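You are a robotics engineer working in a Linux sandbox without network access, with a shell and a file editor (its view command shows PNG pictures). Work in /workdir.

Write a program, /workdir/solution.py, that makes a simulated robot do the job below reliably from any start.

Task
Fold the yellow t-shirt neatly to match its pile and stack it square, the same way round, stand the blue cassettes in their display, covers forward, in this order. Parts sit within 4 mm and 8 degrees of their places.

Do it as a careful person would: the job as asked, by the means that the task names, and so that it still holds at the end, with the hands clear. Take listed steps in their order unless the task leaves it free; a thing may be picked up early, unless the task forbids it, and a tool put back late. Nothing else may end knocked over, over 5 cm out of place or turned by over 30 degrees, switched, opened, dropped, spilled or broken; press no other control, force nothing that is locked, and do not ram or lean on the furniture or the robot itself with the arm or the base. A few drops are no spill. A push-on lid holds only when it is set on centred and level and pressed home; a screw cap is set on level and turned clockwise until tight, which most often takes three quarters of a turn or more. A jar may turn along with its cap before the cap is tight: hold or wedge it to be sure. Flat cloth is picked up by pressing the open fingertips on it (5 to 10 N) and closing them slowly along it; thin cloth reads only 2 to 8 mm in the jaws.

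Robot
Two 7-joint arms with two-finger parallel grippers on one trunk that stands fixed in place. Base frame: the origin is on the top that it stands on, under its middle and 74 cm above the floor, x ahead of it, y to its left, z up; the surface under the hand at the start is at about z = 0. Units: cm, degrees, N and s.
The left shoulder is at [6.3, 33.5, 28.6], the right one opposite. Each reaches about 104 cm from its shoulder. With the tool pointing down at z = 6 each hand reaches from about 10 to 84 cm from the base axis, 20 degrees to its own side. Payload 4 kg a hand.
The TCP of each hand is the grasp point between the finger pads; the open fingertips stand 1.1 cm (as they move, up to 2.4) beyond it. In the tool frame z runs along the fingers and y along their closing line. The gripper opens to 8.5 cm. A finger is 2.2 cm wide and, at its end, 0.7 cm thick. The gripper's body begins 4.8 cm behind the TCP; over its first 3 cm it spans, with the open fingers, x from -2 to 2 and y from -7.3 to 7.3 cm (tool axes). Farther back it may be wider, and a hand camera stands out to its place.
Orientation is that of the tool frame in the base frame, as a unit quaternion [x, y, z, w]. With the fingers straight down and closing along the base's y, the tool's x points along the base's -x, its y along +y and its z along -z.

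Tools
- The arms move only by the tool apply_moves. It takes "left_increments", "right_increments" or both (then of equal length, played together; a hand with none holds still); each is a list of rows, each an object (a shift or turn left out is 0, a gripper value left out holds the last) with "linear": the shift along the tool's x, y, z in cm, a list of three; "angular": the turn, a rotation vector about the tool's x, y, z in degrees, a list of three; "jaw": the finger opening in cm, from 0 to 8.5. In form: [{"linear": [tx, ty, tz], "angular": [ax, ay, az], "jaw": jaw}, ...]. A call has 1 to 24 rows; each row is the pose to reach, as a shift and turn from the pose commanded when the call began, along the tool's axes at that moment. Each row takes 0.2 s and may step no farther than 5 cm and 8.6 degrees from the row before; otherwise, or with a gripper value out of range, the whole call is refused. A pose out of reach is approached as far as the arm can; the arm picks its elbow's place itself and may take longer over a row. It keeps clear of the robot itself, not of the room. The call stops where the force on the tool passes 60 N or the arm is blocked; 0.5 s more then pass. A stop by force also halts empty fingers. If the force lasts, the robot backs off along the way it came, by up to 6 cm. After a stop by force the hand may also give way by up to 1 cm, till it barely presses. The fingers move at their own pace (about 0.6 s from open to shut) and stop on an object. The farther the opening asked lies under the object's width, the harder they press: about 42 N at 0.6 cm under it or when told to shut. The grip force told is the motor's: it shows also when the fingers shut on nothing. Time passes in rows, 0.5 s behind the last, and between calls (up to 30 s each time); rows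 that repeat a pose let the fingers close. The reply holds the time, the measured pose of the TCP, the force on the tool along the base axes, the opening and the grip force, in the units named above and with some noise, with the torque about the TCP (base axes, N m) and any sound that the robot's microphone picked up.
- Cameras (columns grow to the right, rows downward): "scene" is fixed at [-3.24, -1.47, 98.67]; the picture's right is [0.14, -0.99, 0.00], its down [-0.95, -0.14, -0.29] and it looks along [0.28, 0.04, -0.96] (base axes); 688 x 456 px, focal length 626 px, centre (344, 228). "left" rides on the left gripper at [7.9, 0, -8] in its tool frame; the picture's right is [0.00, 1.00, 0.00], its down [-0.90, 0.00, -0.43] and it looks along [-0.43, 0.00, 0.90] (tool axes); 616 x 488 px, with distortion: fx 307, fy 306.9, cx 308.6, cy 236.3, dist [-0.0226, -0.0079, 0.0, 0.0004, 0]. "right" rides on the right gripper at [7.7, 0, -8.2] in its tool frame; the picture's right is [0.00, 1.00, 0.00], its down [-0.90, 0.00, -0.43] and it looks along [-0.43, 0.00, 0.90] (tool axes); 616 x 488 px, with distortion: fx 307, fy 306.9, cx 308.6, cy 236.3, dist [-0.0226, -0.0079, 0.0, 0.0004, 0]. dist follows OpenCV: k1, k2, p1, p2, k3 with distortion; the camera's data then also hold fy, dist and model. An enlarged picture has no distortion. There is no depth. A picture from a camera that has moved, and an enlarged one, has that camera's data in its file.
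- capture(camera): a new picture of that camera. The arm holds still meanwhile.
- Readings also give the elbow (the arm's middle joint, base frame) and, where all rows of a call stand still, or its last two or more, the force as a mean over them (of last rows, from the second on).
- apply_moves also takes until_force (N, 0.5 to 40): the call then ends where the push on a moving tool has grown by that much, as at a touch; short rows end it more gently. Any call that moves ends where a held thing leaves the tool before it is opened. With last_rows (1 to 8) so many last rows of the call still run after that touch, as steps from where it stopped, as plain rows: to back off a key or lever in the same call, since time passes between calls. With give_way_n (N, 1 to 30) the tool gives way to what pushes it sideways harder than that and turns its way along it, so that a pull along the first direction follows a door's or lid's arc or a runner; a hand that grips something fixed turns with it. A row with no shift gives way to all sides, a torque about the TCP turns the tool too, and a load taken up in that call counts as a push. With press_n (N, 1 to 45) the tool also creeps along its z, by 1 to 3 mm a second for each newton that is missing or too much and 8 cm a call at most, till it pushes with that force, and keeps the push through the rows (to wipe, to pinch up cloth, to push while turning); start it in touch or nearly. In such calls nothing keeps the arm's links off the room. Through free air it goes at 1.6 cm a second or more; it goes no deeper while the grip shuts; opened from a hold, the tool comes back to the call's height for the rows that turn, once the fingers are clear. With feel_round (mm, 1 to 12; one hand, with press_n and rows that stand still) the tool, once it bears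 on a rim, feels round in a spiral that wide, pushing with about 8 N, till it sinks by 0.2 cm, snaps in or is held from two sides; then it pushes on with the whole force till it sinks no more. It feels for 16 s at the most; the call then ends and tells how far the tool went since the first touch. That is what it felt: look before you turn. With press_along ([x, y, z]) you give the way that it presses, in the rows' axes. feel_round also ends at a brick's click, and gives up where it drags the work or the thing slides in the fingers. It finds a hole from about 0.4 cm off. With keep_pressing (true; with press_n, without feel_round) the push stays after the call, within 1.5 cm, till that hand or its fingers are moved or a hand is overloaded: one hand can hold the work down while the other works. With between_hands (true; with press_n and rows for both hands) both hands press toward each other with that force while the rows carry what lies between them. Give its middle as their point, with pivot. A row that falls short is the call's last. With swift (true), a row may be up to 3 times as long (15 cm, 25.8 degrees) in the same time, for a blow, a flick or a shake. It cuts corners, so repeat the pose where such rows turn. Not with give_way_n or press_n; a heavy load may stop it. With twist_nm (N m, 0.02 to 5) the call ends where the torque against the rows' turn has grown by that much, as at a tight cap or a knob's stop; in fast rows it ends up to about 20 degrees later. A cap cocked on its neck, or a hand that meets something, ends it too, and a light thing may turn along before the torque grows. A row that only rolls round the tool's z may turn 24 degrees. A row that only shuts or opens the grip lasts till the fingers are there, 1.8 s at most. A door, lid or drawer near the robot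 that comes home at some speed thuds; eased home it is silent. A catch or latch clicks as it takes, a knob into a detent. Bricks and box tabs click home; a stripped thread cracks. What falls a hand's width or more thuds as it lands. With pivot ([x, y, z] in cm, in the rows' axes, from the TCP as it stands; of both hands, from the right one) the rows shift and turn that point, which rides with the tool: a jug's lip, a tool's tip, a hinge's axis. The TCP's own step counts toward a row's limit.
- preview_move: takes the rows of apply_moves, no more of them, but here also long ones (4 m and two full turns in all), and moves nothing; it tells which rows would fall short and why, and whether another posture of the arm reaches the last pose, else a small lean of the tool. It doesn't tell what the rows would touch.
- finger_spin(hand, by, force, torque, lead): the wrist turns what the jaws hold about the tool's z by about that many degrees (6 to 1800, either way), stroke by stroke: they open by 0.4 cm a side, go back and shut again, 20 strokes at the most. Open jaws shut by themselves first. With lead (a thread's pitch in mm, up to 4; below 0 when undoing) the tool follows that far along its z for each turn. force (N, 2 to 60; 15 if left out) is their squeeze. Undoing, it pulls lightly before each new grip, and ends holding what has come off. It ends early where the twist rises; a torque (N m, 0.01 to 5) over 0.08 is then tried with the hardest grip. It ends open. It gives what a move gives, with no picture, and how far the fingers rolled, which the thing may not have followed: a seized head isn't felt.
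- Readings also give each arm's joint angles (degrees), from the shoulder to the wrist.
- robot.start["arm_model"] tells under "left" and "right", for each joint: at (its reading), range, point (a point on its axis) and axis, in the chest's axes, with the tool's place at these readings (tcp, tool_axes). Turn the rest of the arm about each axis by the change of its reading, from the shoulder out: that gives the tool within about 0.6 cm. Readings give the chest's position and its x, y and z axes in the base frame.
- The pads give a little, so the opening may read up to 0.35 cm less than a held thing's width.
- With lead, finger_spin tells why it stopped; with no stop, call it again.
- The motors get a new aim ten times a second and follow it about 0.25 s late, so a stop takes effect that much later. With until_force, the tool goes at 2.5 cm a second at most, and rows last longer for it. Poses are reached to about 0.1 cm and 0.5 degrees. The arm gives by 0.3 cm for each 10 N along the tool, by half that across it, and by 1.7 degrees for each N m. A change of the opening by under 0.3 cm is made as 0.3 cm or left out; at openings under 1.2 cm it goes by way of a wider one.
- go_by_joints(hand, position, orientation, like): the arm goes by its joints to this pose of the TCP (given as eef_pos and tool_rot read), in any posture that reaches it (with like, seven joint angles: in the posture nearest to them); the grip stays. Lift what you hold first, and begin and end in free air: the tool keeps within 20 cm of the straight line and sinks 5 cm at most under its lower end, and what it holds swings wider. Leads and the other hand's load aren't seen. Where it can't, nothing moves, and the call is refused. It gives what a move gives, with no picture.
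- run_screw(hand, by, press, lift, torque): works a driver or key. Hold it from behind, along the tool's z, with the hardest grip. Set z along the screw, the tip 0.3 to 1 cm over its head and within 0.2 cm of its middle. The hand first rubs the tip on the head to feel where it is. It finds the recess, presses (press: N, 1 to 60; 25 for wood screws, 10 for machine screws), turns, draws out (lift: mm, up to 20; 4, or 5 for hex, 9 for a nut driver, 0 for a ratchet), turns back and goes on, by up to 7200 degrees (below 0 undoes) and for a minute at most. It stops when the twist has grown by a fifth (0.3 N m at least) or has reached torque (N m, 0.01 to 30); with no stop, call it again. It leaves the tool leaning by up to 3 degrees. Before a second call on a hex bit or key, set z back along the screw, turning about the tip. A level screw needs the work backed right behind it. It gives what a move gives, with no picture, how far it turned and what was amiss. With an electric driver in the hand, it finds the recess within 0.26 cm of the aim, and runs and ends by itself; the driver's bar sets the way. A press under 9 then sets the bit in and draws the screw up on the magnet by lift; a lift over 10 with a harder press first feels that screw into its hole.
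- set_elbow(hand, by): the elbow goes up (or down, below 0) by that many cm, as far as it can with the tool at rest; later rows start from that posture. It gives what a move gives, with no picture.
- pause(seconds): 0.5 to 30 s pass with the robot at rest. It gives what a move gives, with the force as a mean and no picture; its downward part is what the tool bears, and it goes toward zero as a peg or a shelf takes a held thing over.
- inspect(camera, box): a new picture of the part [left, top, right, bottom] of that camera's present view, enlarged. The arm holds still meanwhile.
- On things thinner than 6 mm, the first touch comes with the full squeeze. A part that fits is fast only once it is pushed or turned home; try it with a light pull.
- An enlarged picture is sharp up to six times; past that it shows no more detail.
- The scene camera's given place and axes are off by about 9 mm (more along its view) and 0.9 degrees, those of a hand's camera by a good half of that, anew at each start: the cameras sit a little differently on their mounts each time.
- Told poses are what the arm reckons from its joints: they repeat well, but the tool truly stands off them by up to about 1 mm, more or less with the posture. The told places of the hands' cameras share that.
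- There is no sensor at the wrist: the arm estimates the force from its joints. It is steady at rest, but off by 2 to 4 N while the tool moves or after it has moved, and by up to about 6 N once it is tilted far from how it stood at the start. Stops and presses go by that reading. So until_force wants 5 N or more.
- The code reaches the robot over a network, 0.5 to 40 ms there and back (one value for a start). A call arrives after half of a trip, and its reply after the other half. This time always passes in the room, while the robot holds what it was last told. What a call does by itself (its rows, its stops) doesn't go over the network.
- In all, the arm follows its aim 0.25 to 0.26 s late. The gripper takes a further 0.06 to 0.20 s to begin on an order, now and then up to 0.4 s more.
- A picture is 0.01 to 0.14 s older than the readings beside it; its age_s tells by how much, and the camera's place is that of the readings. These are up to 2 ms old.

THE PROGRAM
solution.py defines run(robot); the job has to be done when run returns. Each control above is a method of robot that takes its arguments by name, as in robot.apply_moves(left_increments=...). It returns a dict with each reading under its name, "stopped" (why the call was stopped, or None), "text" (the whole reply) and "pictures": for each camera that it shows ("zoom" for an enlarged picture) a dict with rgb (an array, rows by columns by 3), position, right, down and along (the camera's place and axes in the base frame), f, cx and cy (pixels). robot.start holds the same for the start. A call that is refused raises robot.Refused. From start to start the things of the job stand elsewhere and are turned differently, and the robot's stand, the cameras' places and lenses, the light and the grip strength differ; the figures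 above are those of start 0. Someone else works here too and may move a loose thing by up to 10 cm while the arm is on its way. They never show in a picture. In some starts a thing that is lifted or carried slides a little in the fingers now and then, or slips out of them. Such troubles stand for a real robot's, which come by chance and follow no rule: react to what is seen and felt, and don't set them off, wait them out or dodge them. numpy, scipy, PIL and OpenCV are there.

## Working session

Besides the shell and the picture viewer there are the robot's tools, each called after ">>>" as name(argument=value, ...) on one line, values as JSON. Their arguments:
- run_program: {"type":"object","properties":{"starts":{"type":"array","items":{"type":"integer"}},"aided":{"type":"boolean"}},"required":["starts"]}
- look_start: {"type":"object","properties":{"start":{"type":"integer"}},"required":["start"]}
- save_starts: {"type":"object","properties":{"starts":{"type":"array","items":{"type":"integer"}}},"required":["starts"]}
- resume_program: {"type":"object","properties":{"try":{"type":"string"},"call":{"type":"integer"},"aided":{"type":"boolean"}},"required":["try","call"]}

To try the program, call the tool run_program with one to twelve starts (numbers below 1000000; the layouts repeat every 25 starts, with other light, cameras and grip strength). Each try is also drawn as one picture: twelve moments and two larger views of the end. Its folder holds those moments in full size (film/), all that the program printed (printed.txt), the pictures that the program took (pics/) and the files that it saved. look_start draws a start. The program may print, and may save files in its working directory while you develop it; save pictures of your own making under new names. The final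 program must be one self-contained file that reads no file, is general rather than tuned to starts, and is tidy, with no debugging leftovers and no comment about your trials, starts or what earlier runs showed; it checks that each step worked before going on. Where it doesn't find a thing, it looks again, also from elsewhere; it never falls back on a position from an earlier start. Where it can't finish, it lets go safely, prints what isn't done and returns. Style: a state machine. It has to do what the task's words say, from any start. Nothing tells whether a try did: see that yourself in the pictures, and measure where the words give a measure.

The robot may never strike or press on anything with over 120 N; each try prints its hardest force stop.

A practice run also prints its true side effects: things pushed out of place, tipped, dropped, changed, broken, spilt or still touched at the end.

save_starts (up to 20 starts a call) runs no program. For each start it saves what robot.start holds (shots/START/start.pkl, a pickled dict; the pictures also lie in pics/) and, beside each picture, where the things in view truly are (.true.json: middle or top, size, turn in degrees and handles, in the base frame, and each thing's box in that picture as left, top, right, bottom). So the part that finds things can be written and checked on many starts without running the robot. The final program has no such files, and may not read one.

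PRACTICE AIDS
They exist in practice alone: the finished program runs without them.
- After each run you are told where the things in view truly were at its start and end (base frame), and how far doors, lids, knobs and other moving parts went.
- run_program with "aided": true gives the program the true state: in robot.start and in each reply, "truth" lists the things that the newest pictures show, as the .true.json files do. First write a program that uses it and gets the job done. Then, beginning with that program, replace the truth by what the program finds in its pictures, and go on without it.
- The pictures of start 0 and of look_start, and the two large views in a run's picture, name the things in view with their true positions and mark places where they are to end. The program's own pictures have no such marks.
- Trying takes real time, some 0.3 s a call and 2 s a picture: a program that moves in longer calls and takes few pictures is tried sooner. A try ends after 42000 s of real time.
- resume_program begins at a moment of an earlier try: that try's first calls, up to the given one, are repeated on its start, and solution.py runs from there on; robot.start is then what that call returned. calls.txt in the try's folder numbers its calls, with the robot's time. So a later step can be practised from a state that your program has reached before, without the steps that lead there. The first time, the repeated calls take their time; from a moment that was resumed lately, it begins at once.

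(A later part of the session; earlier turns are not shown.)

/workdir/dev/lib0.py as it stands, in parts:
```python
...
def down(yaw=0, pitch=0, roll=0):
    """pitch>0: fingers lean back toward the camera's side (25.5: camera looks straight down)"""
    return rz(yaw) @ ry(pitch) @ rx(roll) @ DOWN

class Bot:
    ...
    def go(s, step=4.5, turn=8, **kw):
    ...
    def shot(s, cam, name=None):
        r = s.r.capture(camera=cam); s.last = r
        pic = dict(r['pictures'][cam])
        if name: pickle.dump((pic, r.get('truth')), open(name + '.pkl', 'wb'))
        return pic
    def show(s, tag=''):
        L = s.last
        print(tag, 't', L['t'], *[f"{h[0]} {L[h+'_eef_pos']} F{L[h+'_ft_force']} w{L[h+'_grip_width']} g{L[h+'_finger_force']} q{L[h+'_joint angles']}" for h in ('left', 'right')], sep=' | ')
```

```bash
cd /workdir && ls runs/004_start0 runs/004_start0/pics; cat runs/004_start0/calls.txt; head -c 1800 runs/004_start0/printed.txt; ls
```

```text
runs/004_start0:
board.pkl
calls.txt
cass.pkl
cass2.pkl
film
film.png
heap.pkl
pics
pile.pkl
pile2.pkl
printed.txt
scene.pkl
scene2.pkl
solution.py
stand.pkl
wide.pkl

runs/004_start0/pics:
000_left.json
000_left.png
000_right.json
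000_right.png
000_scene.json
000_scene.png
002_left.json
002_left.png
003_right.json
003_right.png
004_scene.json
004_scene.png
006_left.json
006_left.png
007_right.json
007_right.png
010_left.json
010_left.png
011_right.json
011_right.png
013_left.json
013_left.png
014_right.json
014_right.png
015_scene.json
015_scene.png
1 1.9 s apply_moves
2 1.9 s capture
3 2.0 s capture
4 2.0 s capture
5 5.5 s apply_moves
6 5.5 s capture
7 5.6 s capture
8 7.7 s apply_moves
9 7.7 s capture
10 7.8 s capture
11 10.1 s apply_moves
12 10.1 s capture
13 10.1 s capture
14 10.2 s capture
a | t | 1.9 | l [29.96, 19.96, 36.02] F[-0.2, 0.8, -0.3] w8.51 g0.1 q[6.4, 12.2, -15.9, 88.7, -6.5, 102.5, 157.3] | r [29.99, -20.01, 29.96] F[0.4, -1.4, 0.5] w8.51 g0.1 q[144.0, -38.2, 91.1, 99.4, 17.4, 95.0, 121.7]
t: 1.9
left_eef_pos: [29.96, 19.96, 36.02]
left_tool_rot: [0.0, 0.976, -0.003, -0.216]
left_ft_force: [-0.2, 0.8, -0.3]
left_moment: [-0.18, -0.03, 0.06]
left_grip_width: 8.51
left_finger_force: 0.1
left_joint angles: [6.4, 12.2, -15.9, 88.7, -6.5, 102.5, 157.3]
left_elbow: [14.72, 32.59, 69.8]
right_eef_pos: [29.99, -20.01, 29.96]
right_tool_rot: [0.0, 0.977, 0.001, -0.215]
right_ft_force: [0.4, -1.4, 0.5]
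right_moment: [0.2, -0.04, -0.03]
right_grip_width: 8.51
right_finger_force: 0.1
right_joint angles: [144.0, -38.2, 91.1, 99.4, 17.4, 95.0, 121.7]
right_elbow: [27.28, -47.02, 61.99]
left joints allow a turn about the tool's z of: [20.0, -340.0]
right joints allow a turn about the tool's z of: [330.0, -100.0]
chest position: [0.0, -0.01, 28.58]
chest axes: [[1.0, 0.0001, 0.0], [-0.0001, 1.0, 0.0], [0.0, 0.0, 1.0]] dict_keys([]) 5.012742757797241
taken [{'name': 'yellow kids t-shirt', 'centre': [29.3, 20.9, 3.2], 'corners': [[39.1, 16.5, 0.2], [22.2, 30.9, 0.4], [19.2, 26.0, 0.4], [34.1, 9.2, 0.8]], 'top_z': 11.1, 'own_corners': [[21.4, 20.5, 0.1], [28.6, 21.4, 0.1], [34.2, 11.1, 0.1], [23.8, 28.6, 0.1]], 'lies_open': 0.2, 'neck': [37.7, 18.7, 0.5]}, {'name': 'stepped cassette stand', 'centre': [24.7, -18.5, 4.4], 'size': [12.8, 16.8, 7.0], 'yaw': 90.0, 'tilt': 0, 'foot_top_z': [0.9, 7.9]}, {'name': 'blue album cassette', 'centre': [41.7, -25.3, 4.4], 'size': [10.9, 1.7, 7.0], 'yaw': 179.0, 'tilt': 0, 'foot_top_z': [0.9, 7.9]}, {'name': 'blue album cassette', 'centre': [41.7, -20.9, 4.4], 'size': [10.9, 1.7, 7.0], 'yaw': -179.0, 'tilt': 0, 'foot_top_z': [dev
pics
runs
shots
solution.py
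start0
```

```bash
cd /workdir && cat > dev/mm.py <<'E'
import sys, cv2, numpy as np
# mm.py out cols scale files...
out, cols, sc = sys.argv[1], int(sys.argv[2]), float(sys.argv[3])
ims=[]
for f in sys.argv[4:]:
    im=cv2.imread(f)
    im=cv2.resize(im,None,fx=sc,fy=sc,interpolation=cv2.INTER_AREA if sc<1 else cv2.INTER_CUBIC)
    cv2.putText(im,f.split('/')[-1][:-4],(4,14),0,0.45,(0,0,255),1)
    ims.append(im)
H=max(i.shape[0] for i in ims); W=max(i.shape[1] for i in ims)
rows=-(-len(ims)//cols)
M=np.zeros((rows*H,cols*W,3),np.uint8)
for k,im in enumerate(ims): M[k//cols*H:k//cols*H+im.shape[0],k%cols*W:k%cols*W+im.shape[1]]=im
cv2.imwrite(out,M)
E
P=runs/004_start0/pics; python3 dev/mm.py dev/v.png 3 1 $P/002_left.png $P/003_right.png $P/006_left.png $P/007_right.png $P/010_left.png $P/011_right.png
```

```text
(no output)
```

View /workdir/dev/v.png

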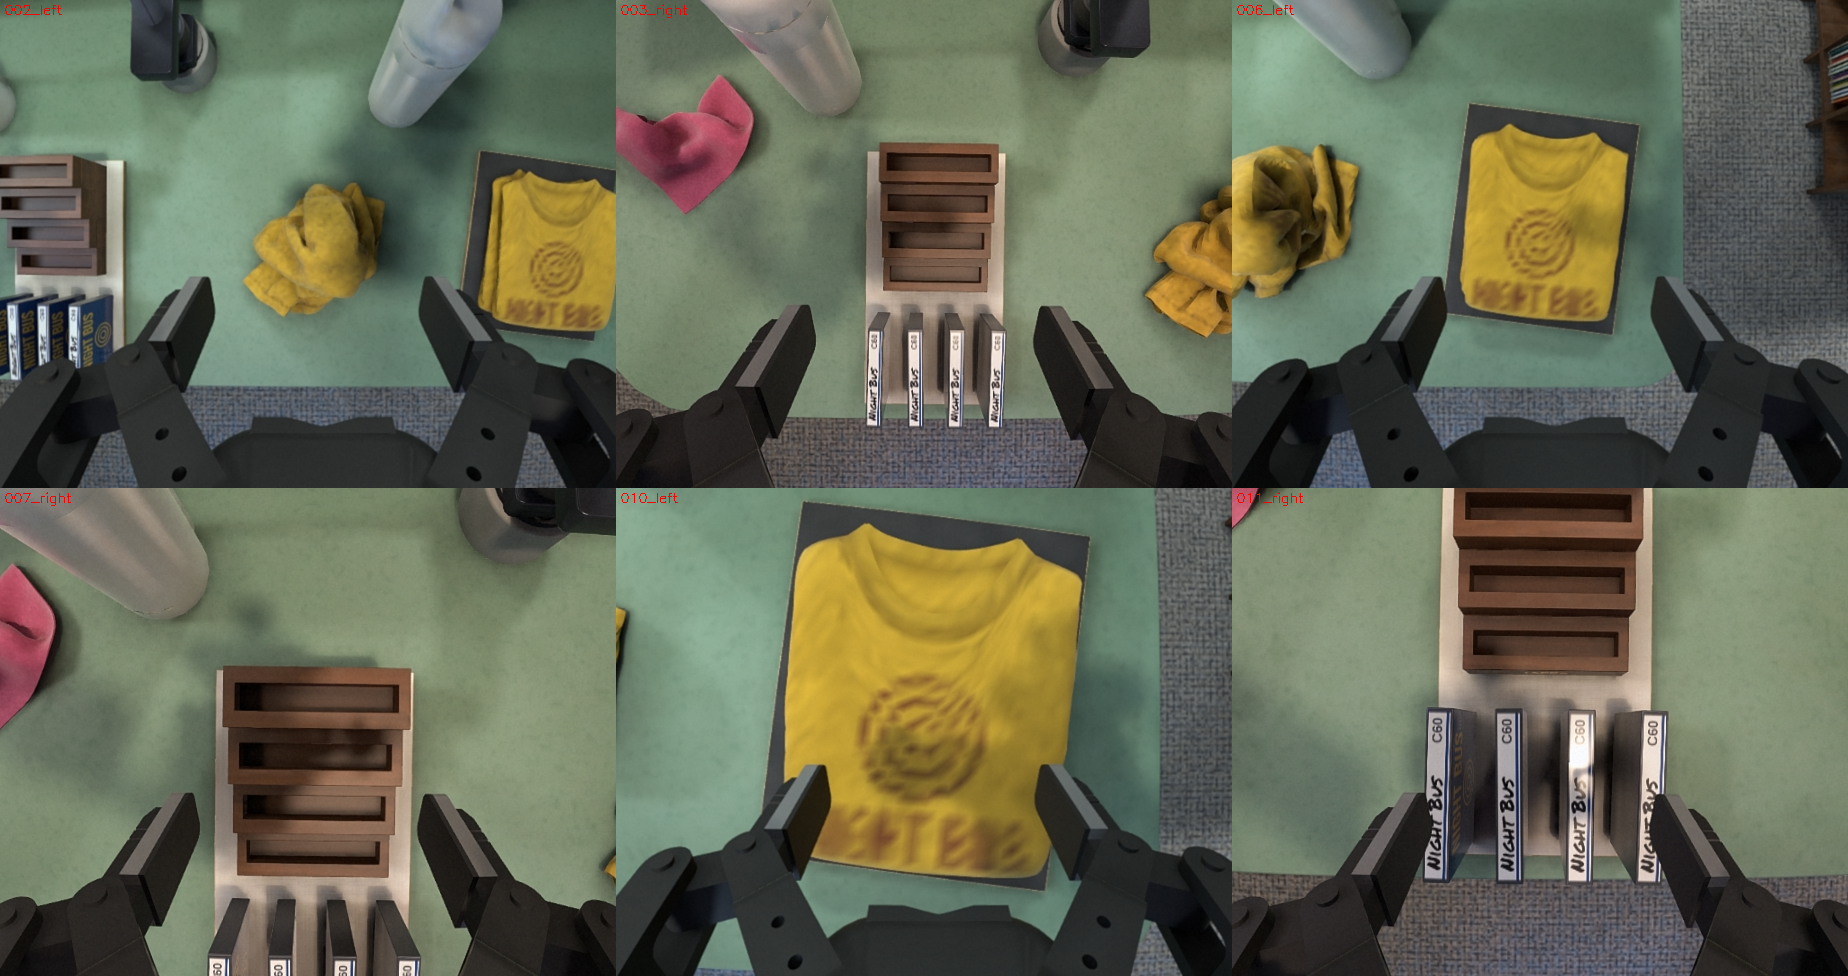

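View /workdir/runs/004_start0/film.png

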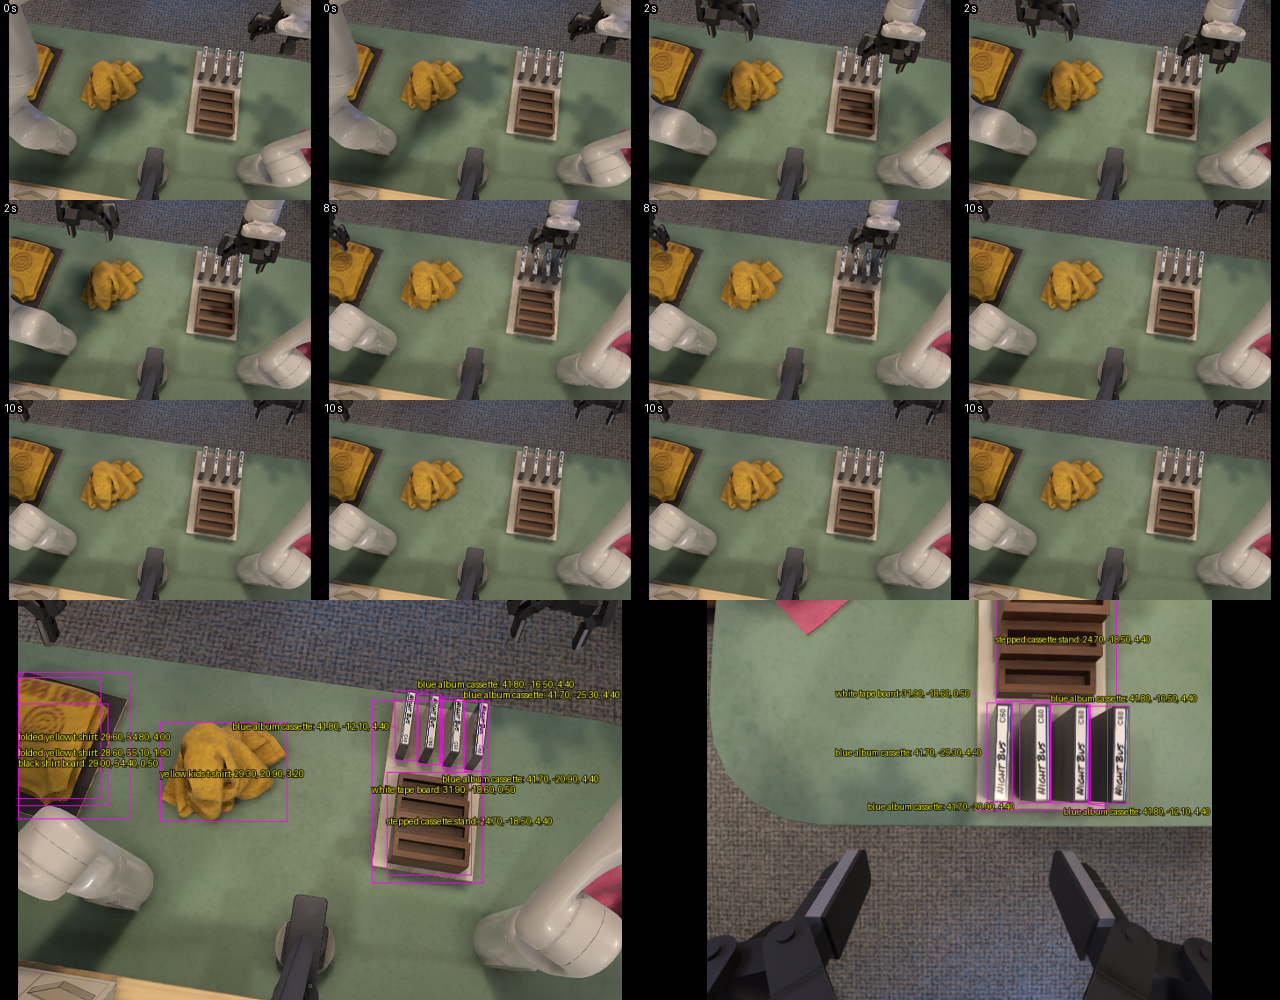

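```bash
cd /workdir && cat >> dev/lib0.py <<'E'

def shirt(b):
    for t in b.last.get('truth') or []:
        if 'kids' in t['name']: return t
def say(b, tag=''):
    t = shirt(b)
    print(tag, 'SHIRT', None if t is None else {k: t[k] for k in ('centre', 'own_corners', 'neck', 'lies_open', 'top_z') if k in t})
def frame(z, xhint):
    z = np.array(z, float); z /= np.linalg.norm(z); x = np.array(xhint, float); x -= z * (x @ z); x /= np.linalg.norm(x)
    return np.column_stack([x, np.cross(z, x), z])
def T(): return time.perf_counter()
E
cat > dev/e2.py <<'E'
def run(robot):
    b = Bot(robot)
    t0=time.time()
    b.go(left=([30,21,16],down(20),8.5), right=([38,-25,35],down(0))); b.show('a')
    b.go(left=([30,21,6],None), step=2); b.show('b')
    b.go(left=(None,None,0)); b.show('closed'); print(b.last['text'])
    b.shot('left'); b.shot('scene'); say(b)
    b.go(left=([32,18,30],None)); b.show('up'); b.shot('scene'); say(b); print(time.time()-t0)
    b.go(left=([35,15,55],None), right=([35,-25,30],frame([0,1,-0.0],[0,0,1]))); b.show('up'); b.shot('scene'); say(b); b.shot('right'); b.shot('left');print(time.time()-t0)
    b.last=robot.pause(seconds=2); b.shot('right'); say(b); b.show()
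    print(time.time()-t0)
E
cat dev/lib0.py dev/e2.py > solution.py
```

```text
(no output)
```

>>> run_program(starts=[0], aided=true)

```text
start 0: the program crashed; ended at 15 s after 13 calls; force stops 0; side effects: kids tee is still touched; picture: runs/005_start0/film.png
truly, at the start (base frame, cm): yellow kids t-shirt middle [29.3, 20.9, 3.2], its own corners (two of the hem, then the upper outer ends) [[21.4, 20.5, 0.1], [28.6, 21.4, 0.1], [34.2, 11.1, 0.1], [23.8, 28.6, 0.1]], the middle of its top edge [37.7, 18.7, 0.5], 20% lying open; stepped cassette stand middle [24.7, -18.5, 4.4], turned 90.0 degrees; blue album cassette middle [41.7, -25.3, 4.4], turned 179.0 degrees; blue album cassette middle [41.7, -20.9, 4.4], turned -179.0 degrees; blue album cassette middle [41.8, -16.5, 4.4], turned 180.0 degrees; blue album cassette middle [41.8, -12.1, 4.4], turned 179.0 degrees; white tape board middle [31.9, -18.6, 0.5], turned 90.0 degrees
truly, at the end (base frame, cm): yellow kids t-shirt middle [34.3, 15.1, 46.7], its own corners (two of the hem, then the upper outer ends) [[28.3, 11.4, 39.7], [32.7, 13.4, 44.4], [40.0, 10.3, 39.5], [32.4, 17.8, 30.9]], the middle of its top edge [42.4, 18.0, 43.3], 13% lying open; stepped cassette stand middle [24.7, -18.5, 4.4], turned 90.0 degrees; blue album cassette middle [41.7, -25.3, 4.4], turned 179.0 degrees; blue album cassette middle [41.7, -20.9, 4.4], turned -179.0 degrees; blue album cassette middle [41.8, -16.5, 4.4], turned 180.0 degrees; blue album cassette middle [41.8, -12.1, 4.4], turned 179.0 degrees; white tape board middle [31.9, -18.6, 0.5], turned 90.0 degrees
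4, 97.5, 29.3, 90.8, 129.6]
right_elbow: [18.39, -49.61, 65.22]
left joints allow a turn about the tool's z of: [120.0, -360.0]
chest position: [0.0, -0.01, 28.58]
chest axes: [[1.0, 0.0, 0.0], [0.0, 1.0, 0.0], [0.0, 0.0, 1.0]]
 SHIRT {'centre': [29.3, 21.4, 2.5], 'own_corners': [[21.3, 20.5, 0.1], [28.5, 20.7, 0.1], [34.6, 11.6, 0.1], [23.8, 28.6, 0.1]], 'neck': [37.9, 18.8, 0.5], 'lies_open': 0.2, 'top_z': 8.7}
up | t | 8.7 | l [31.93, 18.01, 30.03] F[-0.4, 0.2, -1.9] w1.04 g39.0 q[17.2, 0.5, -12.6, 107.4, 0.1, 72.2, 130.1] | r [38.04, -25.0, 34.99] F[-0.4, -0.9, 0.5] w8.51 g0.1 q[124.1, -30.3, 75.5, 97.5, 29.3, 90.8, 129.6]
 SHIRT {'centre': [31.4, 18.1, 22.9], 'own_corners': [[25.4, 14.5, 15.9], [29.7, 16.4, 20.5], [36.9, 13.3, 15.5], [29.6, 20.5, 7.1]], 'neck': [39.4, 20.9, 19.4], 'lies_open': 0.13, 'top_z': 32.6}
201.97084879875183
short left 1.07 0.1 .8, 102.6, 123.4, -17.0, 56.3, 111.5]
right_elbow: [10.5, -73.59, 38.78]
left joints allow a turn about the tool's z of: [50.0, -310.0]
right joints allow a turn about the tool's z of: [340.0, -140.0]
chest position: [0.0, -0.01, 28.58]
chest axes: [[1.0, 0.0, 0.0], [0.0, 1.0, 0.0], [0.0, 0.0, 1.0]]
up | t | 12.5 | l [34.87, 15.08, 53.94] F[0.4, -0.7, -2.0] w1.04 g39.8 q[30.8, 8.5, -1.3, 53.6, 0.3, 117.9, 128.2] | r [34.97, -25.03, 30.02] F[-1.2, -0.1, 0.7] w8.51 g0.1 q[94.4, -76.8, 102.6, 123.4, -17.0, 56.3, 111.5]
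 SHIRT {'centre': [34.3, 15.1, 46.7], 'own_corners': [[28.4, 11.3, 39.7], [32.7, 13.4, 44.4], [40.0, 10.3, 39.5], [32.3, 17.9, 30.9]], 'neck': [42.4, 18.0, 43.3], 'lies_open': 0.13, 'top_z': 56.5}
346.1141724586487
 SHIRT {'centre': [34.3, 15.1, 46.7], 'own_corners': [[28.3, 11.4, 39.7], [32.7, 13.4, 44.4], [40.0, 10.3, 39.5], [32.4, 17.8, 30.9]], 'neck': [42.4, 18.0, 43.3], 'lies_open': 0.13, 'top_z': 56.5}
Traceback (most recent call last):
  File "solution.py", line 82, in run
    b.last=robot.pause(seconds=2); b.shot('right'); say(b); b.show()
                                                            ~~~~~~^^
  File "solution.py", line 61, in show
    print(tag, 't', L['t'], *[f"{h[0]} {L[h+'_eef_pos']} F{L[h+'_ft_force']} w{L[h+'_grip_width']} g{L[h+'_finger_force']} q{L[h+'_joint angles']}" for h in ('left', 'right')], sep=' | ')
                    ~^^^^^
KeyError: 't'
```

```bash
cd /workdir; R=$(ls -d runs/* | tail -1); echo $R; cat $R/printed.txt | cut -c1-330 | grep -v '^right_\|^chest'; python3 dev/mm.py dev/v.png 4 0.7 $(ls $R/pics/*.png | tail -n +4)
```

```text
runs/005_start0
a | t | 2.1 | l [29.98, 21.08, 16.0] F[-0.2, 0.6, 0.8] w8.51 g0.1 q[15.1, 8.4, -12.2, 129.6, 2.5, 42.3, 131.0] | r [38.04, -24.97, 34.98] F[-0.4, -0.9, 0.4] w8.51 g0.0 q[124.1, -30.3, 75.5, 97.5, 29.3, 90.8, 129.6]
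b | t | 3.6 | l [29.98, 20.98, 5.96] F[-0.2, 0.0, 0.3] w8.51 g0.7 q[19.9, 24.9, -8.1, 137.6, 10.6, 18.3, 122.7] | r [38.04, -25.0, 34.98] F[-0.4, -0.9, 0.4] w8.51 g0.1 q[124.1, -30.3, 75.4, 97.5, 29.3, 90.8, 129.6]
closed | t | 6.9 | l [29.98, 21.03, 6.09] F[0.3, -0.7, 0.0] w1.04 g39.8 q[20.8, 24.5, -7.5, 137.9, 11.0, 18.0, 122.0] | r [38.04, -25.0, 34.98] F[-0.3, -0.9, 0.4] w8.51 g0.0 q[124.1, -30.3, 75.4, 97.5, 29.3, 90.8, 129.6]
t: 6.9
left_eef_pos: [29.98, 21.03, 6.09]
left_tool_rot: [-0.174, 0.985, 0.002, 0.001]
left_ft_force: [0.3, -0.7, 0.0]
left_mean force: [0.21, -0.55, -0.09]
left_moment: [0.1, 0.03, 0.02]
left_grip_width: 1.04
left_finger_force: 39.8
left_joint angles: [20.8, 24.5, -7.5, 137.9, 11.0, 18.0, 122.0]
left_elbow: [22.51, 27.3, 66.91]
left joints allow a turn about the tool's z of: [120.0, -360.0]
 SHIRT {'centre': [29.3, 21.4, 2.5], 'own_corners': [[21.3, 20.5, 0.1], [28.5, 20.7, 0.1], [34.6, 11.6, 0.1], [23.8, 28.6, 0.1]], 'neck': [37.9, 18.8, 0.5], 'lies_open': 0.2, 'top_z': 8.7}
up | t | 8.7 | l [31.93, 18.01, 30.03] F[-0.4, 0.2, -1.9] w1.04 g39.0 q[17.2, 0.5, -12.6, 107.4, 0.1, 72.2, 130.1] | r [38.04, -25.0, 34.99] F[-0.4, -0.9, 0.5] w8.51 g0.1 q[124.1, -30.3, 75.5, 97.5, 29.3, 90.8, 129.6]
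 SHIRT {'centre': [31.4, 18.1, 22.9], 'own_corners': [[25.4, 14.5, 15.9], [29.7, 16.4, 20.5], [36.9, 13.3, 15.5], [29.6, 20.5, 7.1]], 'neck': [39.4, 20.9, 19.4], 'lies_open': 0.13, 'top_z': 32.6}
201.97084879875183
short left 1.07 0.1 .8, 102.6, 123.4, -17.0, 56.3, 111.5]
left joints allow a turn about the tool's z of: [50.0, -310.0]
right joints allow a turn about the tool's z of: [340.0, -140.0]
up | t | 12.5 | l [34.87, 15.08, 53.94] F[0.4, -0.7, -2.0] w1.04 g39.8 q[30.8, 8.5, -1.3, 53.6, 0.3, 117.9, 128.2] | r [34.97, -25.03, 30.02] F[-1.2, -0.1, 0.7] w8.51 g0.1 q[94.4, -76.8, 102.6, 123.4, -17.0, 56.3, 111.5]
 SHIRT {'centre': [34.3, 15.1, 46.7], 'own_corners': [[28.4, 11.3, 39.7], [32.7, 13.4, 44.4], [40.0, 10.3, 39.5], [32.3, 17.9, 30.9]], 'neck': [42.4, 18.0, 43.3], 'lies_open': 0.13, 'top_z': 56.5}
346.1141724586487
 SHIRT {'centre': [34.3, 15.1, 46.7], 'own_corners': [[28.3, 11.4, 39.7], [32.7, 13.4, 44.4], [40.0, 10.3, 39.5], [32.4, 17.8, 30.9]], 'neck': [42.4, 18.0, 43.3], 'lies_open': 0.13, 'top_z': 56.5}
Traceback (most recent call last):
  File "solution.py", line 82, in run
    b.last=robot.pause(seconds=2); b.shot('right'); say(b); b.show()
                                                            ~~~~~~^^
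  File "solution.py", line 61, in show
    print(tag, 't', L['t'], *[f"{h[0]} {L[h+'_eef_pos']} F{L[h+'_ft_force']} w{L[h+'_grip_width']} g{L[h+'_finger_force']} q{L[h+'_joint angles']}" for h in ('left', 'right')], sep=' | ')
                    ~^^^^^
KeyError: 't'
```

View /workdir/dev/v.png

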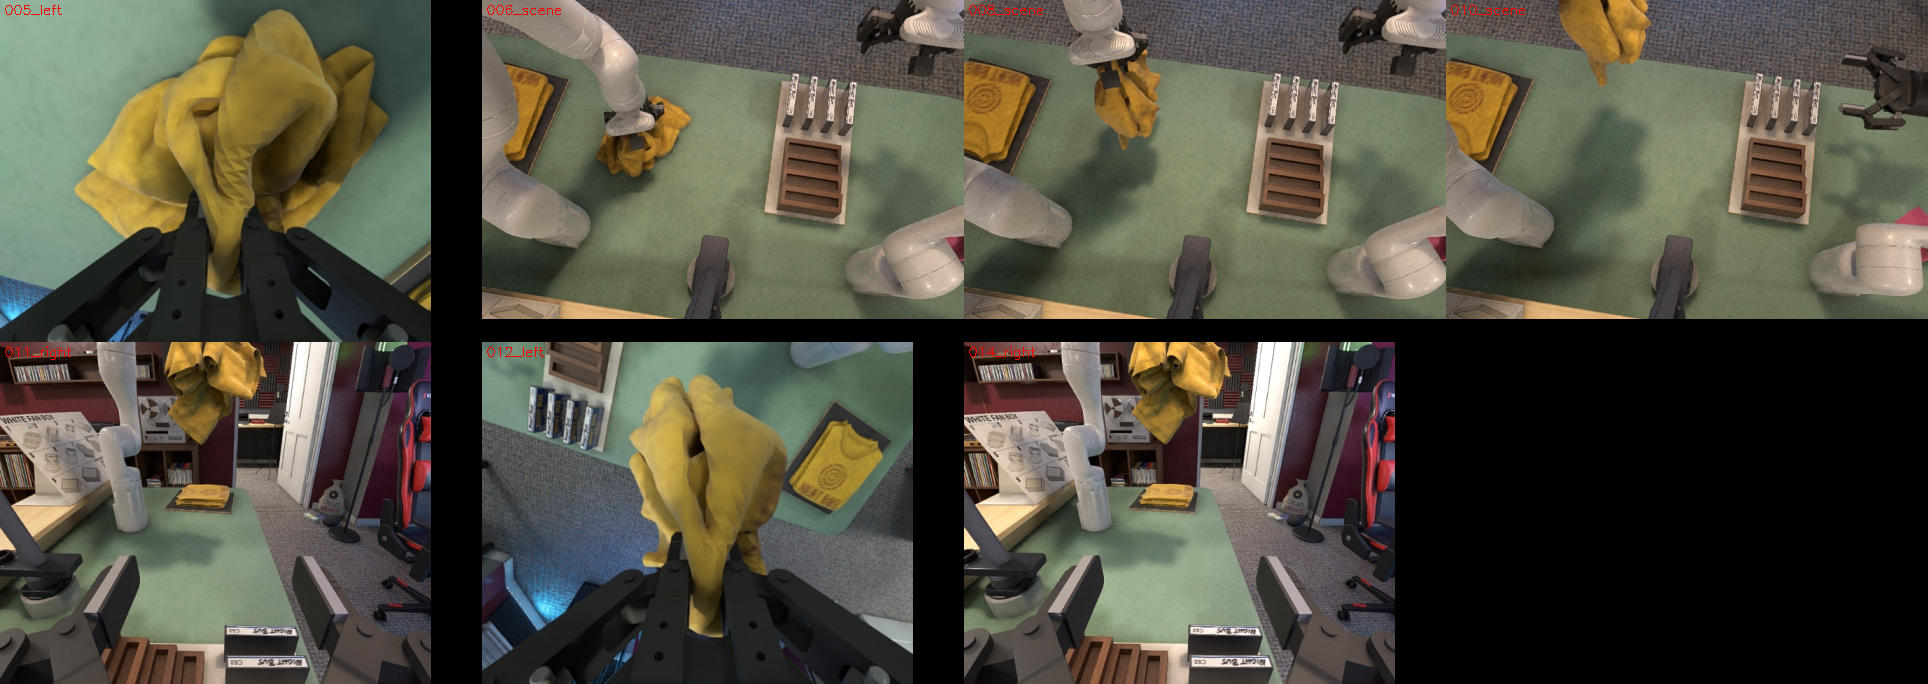

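```bash
cd /workdir && which gcc g++ cc clang tcc rustc go as ld make; python3 --version; python3 -m pip list 2>/dev/null | head -50; lscpu | grep -i 'model name\|flags' | cut -c1-900; cat runs/005_start0/calls.txt
cat >> dev/lib0.py <<'E'

def project(pic, P):
    d = np.asarray(P, float) - pic['position']
    z = d @ pic['along']; x = d @ pic['right'] / z; y = d @ pic['down'] / z
    if 'dist' in pic:
        k1, k2, p1, p2, k3 = pic['dist']; r2 = np.minimum(x * x + y * y, 3.0)
        g = 1 + k1 * r2 + k2 * r2 ** 2 + k3 * r2 ** 3
        x, y = x * g + 2 * p1 * x * y + p2 * (r2 + 2 * x * x), y * g + p1 * (r2 + 2 * y * y) + 2 * p2 * x * y
    return np.stack([pic['cx'] + pic['f'] * x, pic['cy'] + pic.get('fy', pic['f']) * y], -1)
def ortho(pic, x0, x1, y0, y1, z=0.0, res=0.1):
    X, Y = np.meshgrid(np.arange(x0, x1, res), np.arange(y0, y1, res), indexing='ij')
    uv = project(pic, np.stack([X, Y, np.full_like(X, z)], -1)).astype(np.float32)
    return cv2.remap(pic['rgb'], uv[..., 0], uv[..., 1], cv2.INTER_CUBIC)
E
python3 - <<'E'
import sys; sys.path.insert(0,'dev')
from lib0 import *
pic,tr=pickle.load(open('runs/004_start0/heap.pkl','rb'))
pic2,_=pickle.load(open('runs/004_start0/scene2.pkl','rb'))
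out=[]
for p in (pic,pic2):
    o=ortho(p,14,44,5,37,0.3,0.04)[:,:,::-1].copy()
    t=tr[0]
    for n,q in zip(['h0','h1','s0','s1','neck'],t['own_corners']+[t['neck']]):
        c=(int((q[1]-5)/0.04),int((q[0]-14)/0.04)); cv2.circle(o,c,5,(255,0,0),-1); cv2.putText(o,n,c,0,0.7,(255,0,0),2)
    out.append(o)
cv2.imwrite('dev/v.png',np.hstack(out))
E
```

```text
Python 3.13.15
1 2.1 s apply_moves
2 3.6 s apply_moves
3 6.9 s apply_moves
4 6.9 s capture
5 7.0 s capture
6 8.7 s apply_moves
7 8.8 s capture
8 12.5 s apply_moves
9 12.5 s capture
10 12.6 s capture
11 12.6 s capture
12 15.2 s pause
13 15.2 s capturewhich: no gcc in (/usr/local/sbin:/usr/local/bin:/usr/sbin:/usr/bin:/sbin:/bin)
which: no g++ in (/usr/local/sbin:/usr/local/bin:/usr/sbin:/usr/bin:/sbin:/bin)
which: no cc in (/usr/local/sbin:/usr/local/bin:/usr/sbin:/usr/bin:/sbin:/bin)
which: no clang in (/usr/local/sbin:/usr/local/bin:/usr/sbin:/usr/bin:/sbin:/bin)
which: no tcc in (/usr/local/sbin:/usr/local/bin:/usr/sbin:/usr/bin:/sbin:/bin)
which: no rustc in (/usr/local/sbin:/usr/local/bin:/usr/sbin:/usr/bin:/sbin:/bin)
which: no go in (/usr/local/sbin:/usr/local/bin:/usr/sbin:/usr/bin:/sbin:/bin)
which: no as in (/usr/local/sbin:/usr/local/bin:/usr/sbin:/usr/bin:/sbin:/bin)
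which: no ld in (/usr/local/sbin:/usr/local/bin:/usr/sbin:/usr/bin:/sbin:/bin)
which: no make in (/usr/local/sbin:/usr/local/bin:/usr/sbin:/usr/bin:/sbin:/bin)
bash: lscpu: command not found
```

View /workdir/dev/v.png

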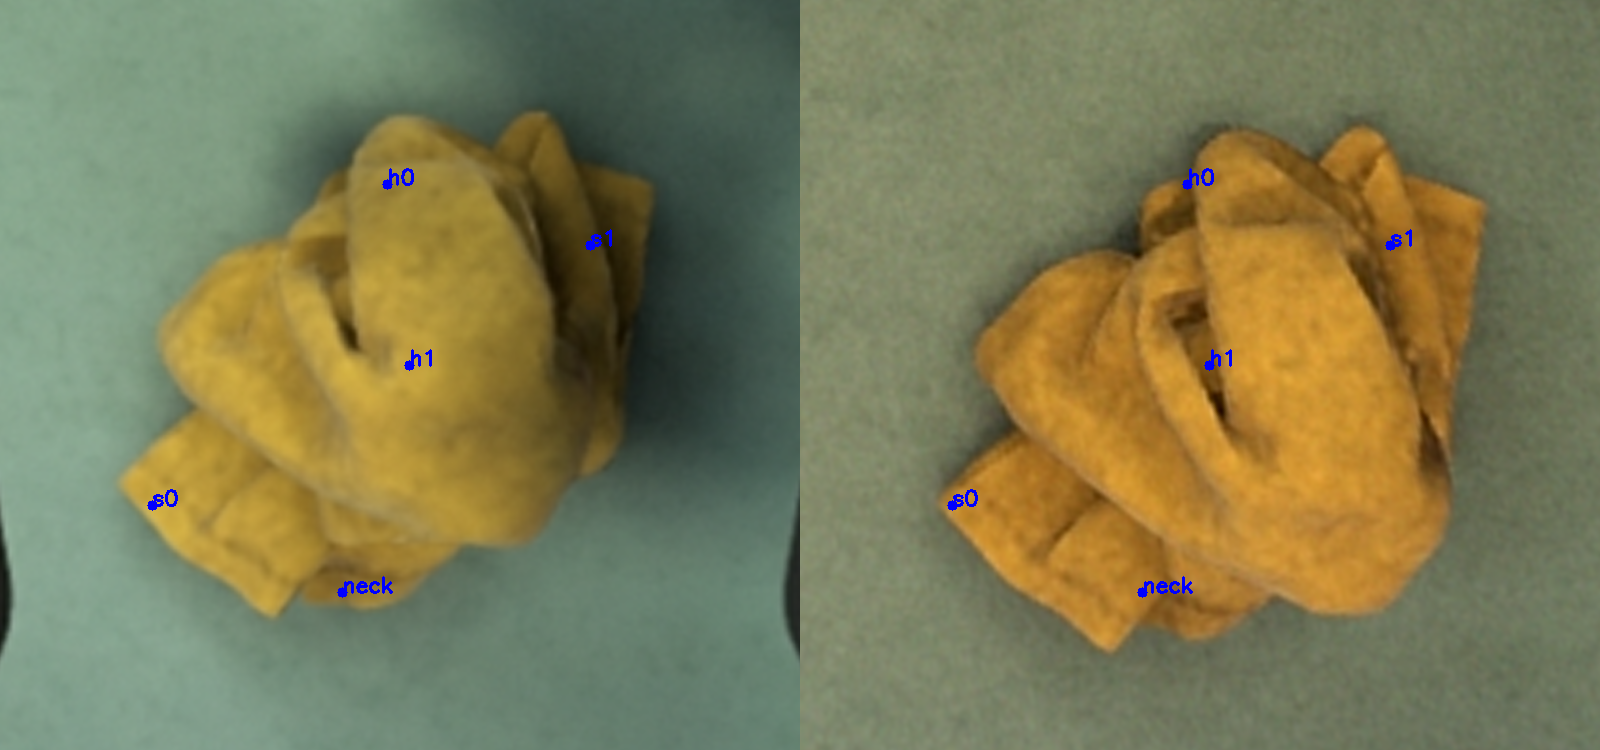

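```bash
cd /workdir
cat > dev/kin.py <<'E'
import sys; sys.path.insert(0,'/workdir/dev')
from lib0 import *
S=pickle.load(open('/workdir/shots/0/start.pkl','rb'))
class Arm:
    def __init__(s,h,start=S):
        m=start['arm_model'][h]; c=np.array(start['chest position'])
        s.at=np.array(m['at']); s.rng=np.array(m['range']); s.pt=np.array(m['point'])+c; s.ax=np.array(m['axis']); s.ax/=np.linalg.norm(s.ax,axis=1)[:,None]
        s.tcp=np.array(m['tcp'])+c; s.R0=Rot.from_quat(start[h+'_tool_rot']).as_matrix()
    def fk(s,q):
        R=np.eye(3); t=np.zeros(3); P=[];A=[]
        Rs=Rot.from_rotvec(s.ax*np.radians(q-s.at)[:,None]).as_matrix()
        for i in range(7):
            P.append(R@s.pt[i]+t); A.append(R@s.ax[i])
            t=t+R@(s.pt[i]-Rs[i]@s.pt[i]); R=R@Rs[i]
        return R@s.tcp+t,R@s.R0,np.array(P),np.array(A)
    def ik(s,p,R,q,n=60):
        q=np.array(q,float)
        for _ in range(n):
            p1,R1,P,A=s.fk(q)
            e=np.r_[np.asarray(p)-p1,20*Rot.from_matrix(R@R1.T).as_rotvec()]
            if np.linalg.norm(e)<0.02: break
            J=np.vstack([np.cross(A,p1-P).T,20*A.T])
            w=np.ones(7)
            for k in range(2):
                dq=w*(J.T@np.linalg.solve((J*w)@J.T+2*np.eye(6),e))
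                hit=((q<=s.rng[:,0]+2)&(dq<0))|((q>=s.rng[:,1]-2)&(dq>0))
                if not hit.any(): break
                w[hit]=0
            dq=np.degrees(dq); dq*=min(1,15/max(1e-9,abs(dq).max()))
            q=np.clip(q+dq,s.rng[:,0]+2,s.rng[:,1]-2)
        return q,np.linalg.norm(e)
if __name__=='__main__':
    L=Arm('left');Rr=Arm('right')
    p,R,P,A=L.fk(np.array([19.9, 24.9, -8.1, 137.6, 10.6, 18.3, 122.7])); print(p,P)
    for a,name in((L,'left'),(Rr,'right')):
        print(name,'min tilt needed at z=1 (+ outward, - inward); rows x, cols y')
        ys=range(-10,71,5); print('   ',*['%4d'%y for y in ys])
        for x in range(5,56,5):
            row=[]
            for y in ys:
                d=np.array([x,y])-a.pt[0][:2]; r=np.linalg.norm(d); best=None
                for t in sorted(range(-60,75,3),key=abs):
                    w=np.array([r-31*np.sin(np.radians(t)),1+31*np.cos(np.radians(t))-28.6]); D=np.linalg.norm(w)
                    if 25.3<D<72.5 and w[0]>0: best=t;break
                row.append('%4s'%best)
            print('%3d'%x,*row)
E
python3 dev/kin.py
```

```text
[29.97269407 20.97679354  5.97790579] [[ 6.         32.99       15.75      ]
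 [ 6.18075808 33.49072599 28.58      ]
 [14.72707563 31.08480838 47.66564425]
 [22.7601868  27.50438947 66.79097368]
 [27.5631715  22.98695576 47.00111187]
 [30.15123165 20.9621155  36.92739028]
 [30.05151568 20.96050323 20.1776812 ]]
left min tilt needed at z=1 (+ outward, - inward); rows x, cols y
     -10   -5    0    5   10   15   20   25   30   35   40   45   50   55   60   65   70
  5    0    0    0    0   -6  -15  -24  -36  -45  -48  -36  -27  -18   -6    0    0    0
 10    0    0    0    0   -6  -15  -24  -33  -42  -42  -36  -27  -15   -6    0    0    0
 15    0    0    0    0   -3  -12  -18  -27  -33  -33  -27  -21  -12   -3    0    0    0
 20    0    0    0    0    0   -6  -12  -18  -21  -24  -18  -15   -6    0    0    0    0
 25    0    0    0    0    0    0   -6   -9  -12  -12  -12   -6    0    0    0    0    0
 30    0    0    0    0    0    0    0    0   -3   -3   -3    0    0    0    0    0    0
 35    0    0    0    0    0    0    0    0    0    0    0    0    0    0    0    0    0
 40    0    0    0    0    0    0    0    0    0    0    0    0    0    0    0    0    0
 45    0    0    0    0    0    0    0    0    0    0    0    0    0    0    0    0    0
 50    0    0    0    0    0    0    0    0    0    0    0    0    0    0    0    0    0
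 55    0    0    0    0    0    0    0    0    0    0    0    0    0    0    0    0    0
right min tilt needed at z=1 (+ outward, - inward); rows x, cols y
     -10   -5    0    5   10   15   20   25   30   35   40   45   50   55   60   65   70
  5   -6    0    0    0    0    0    0    0    0    0    3   12   21   33   42   60 None
 10   -6    0    0    0    0    0    0    0    0    0    3   12   21   33   42   60 None
 15   -3    0    0    0    0    0    0    0    0    0    3   12   21   33   45   63 None
 20    0    0    0    0    0    0    0    0    0    0    6   15   24   33   45   66 None
 25    0    0    0    0    0    0    0    0    0    0    6   15   27   36   48 None None
 30    0    0    0    0    0    0    0    0    0    0    9   18   27   39   51 None None
 35    0    0    0    0    0    0    0    0    0    3   12   21   30   42   57 None None
 40    0    0    0    0    0    0    0    0    0    9   18   24   36   48   66 None None
 45    0    0    0    0    0    0    0    0    6   12   21   30   39   54 None None None
 50    0    0    0    0    0    0    0    3    9   18   27   36   45   63 None None None
 55    0    0    0    0    0    0    0    9   15   24   30   42   54 None None None None
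```

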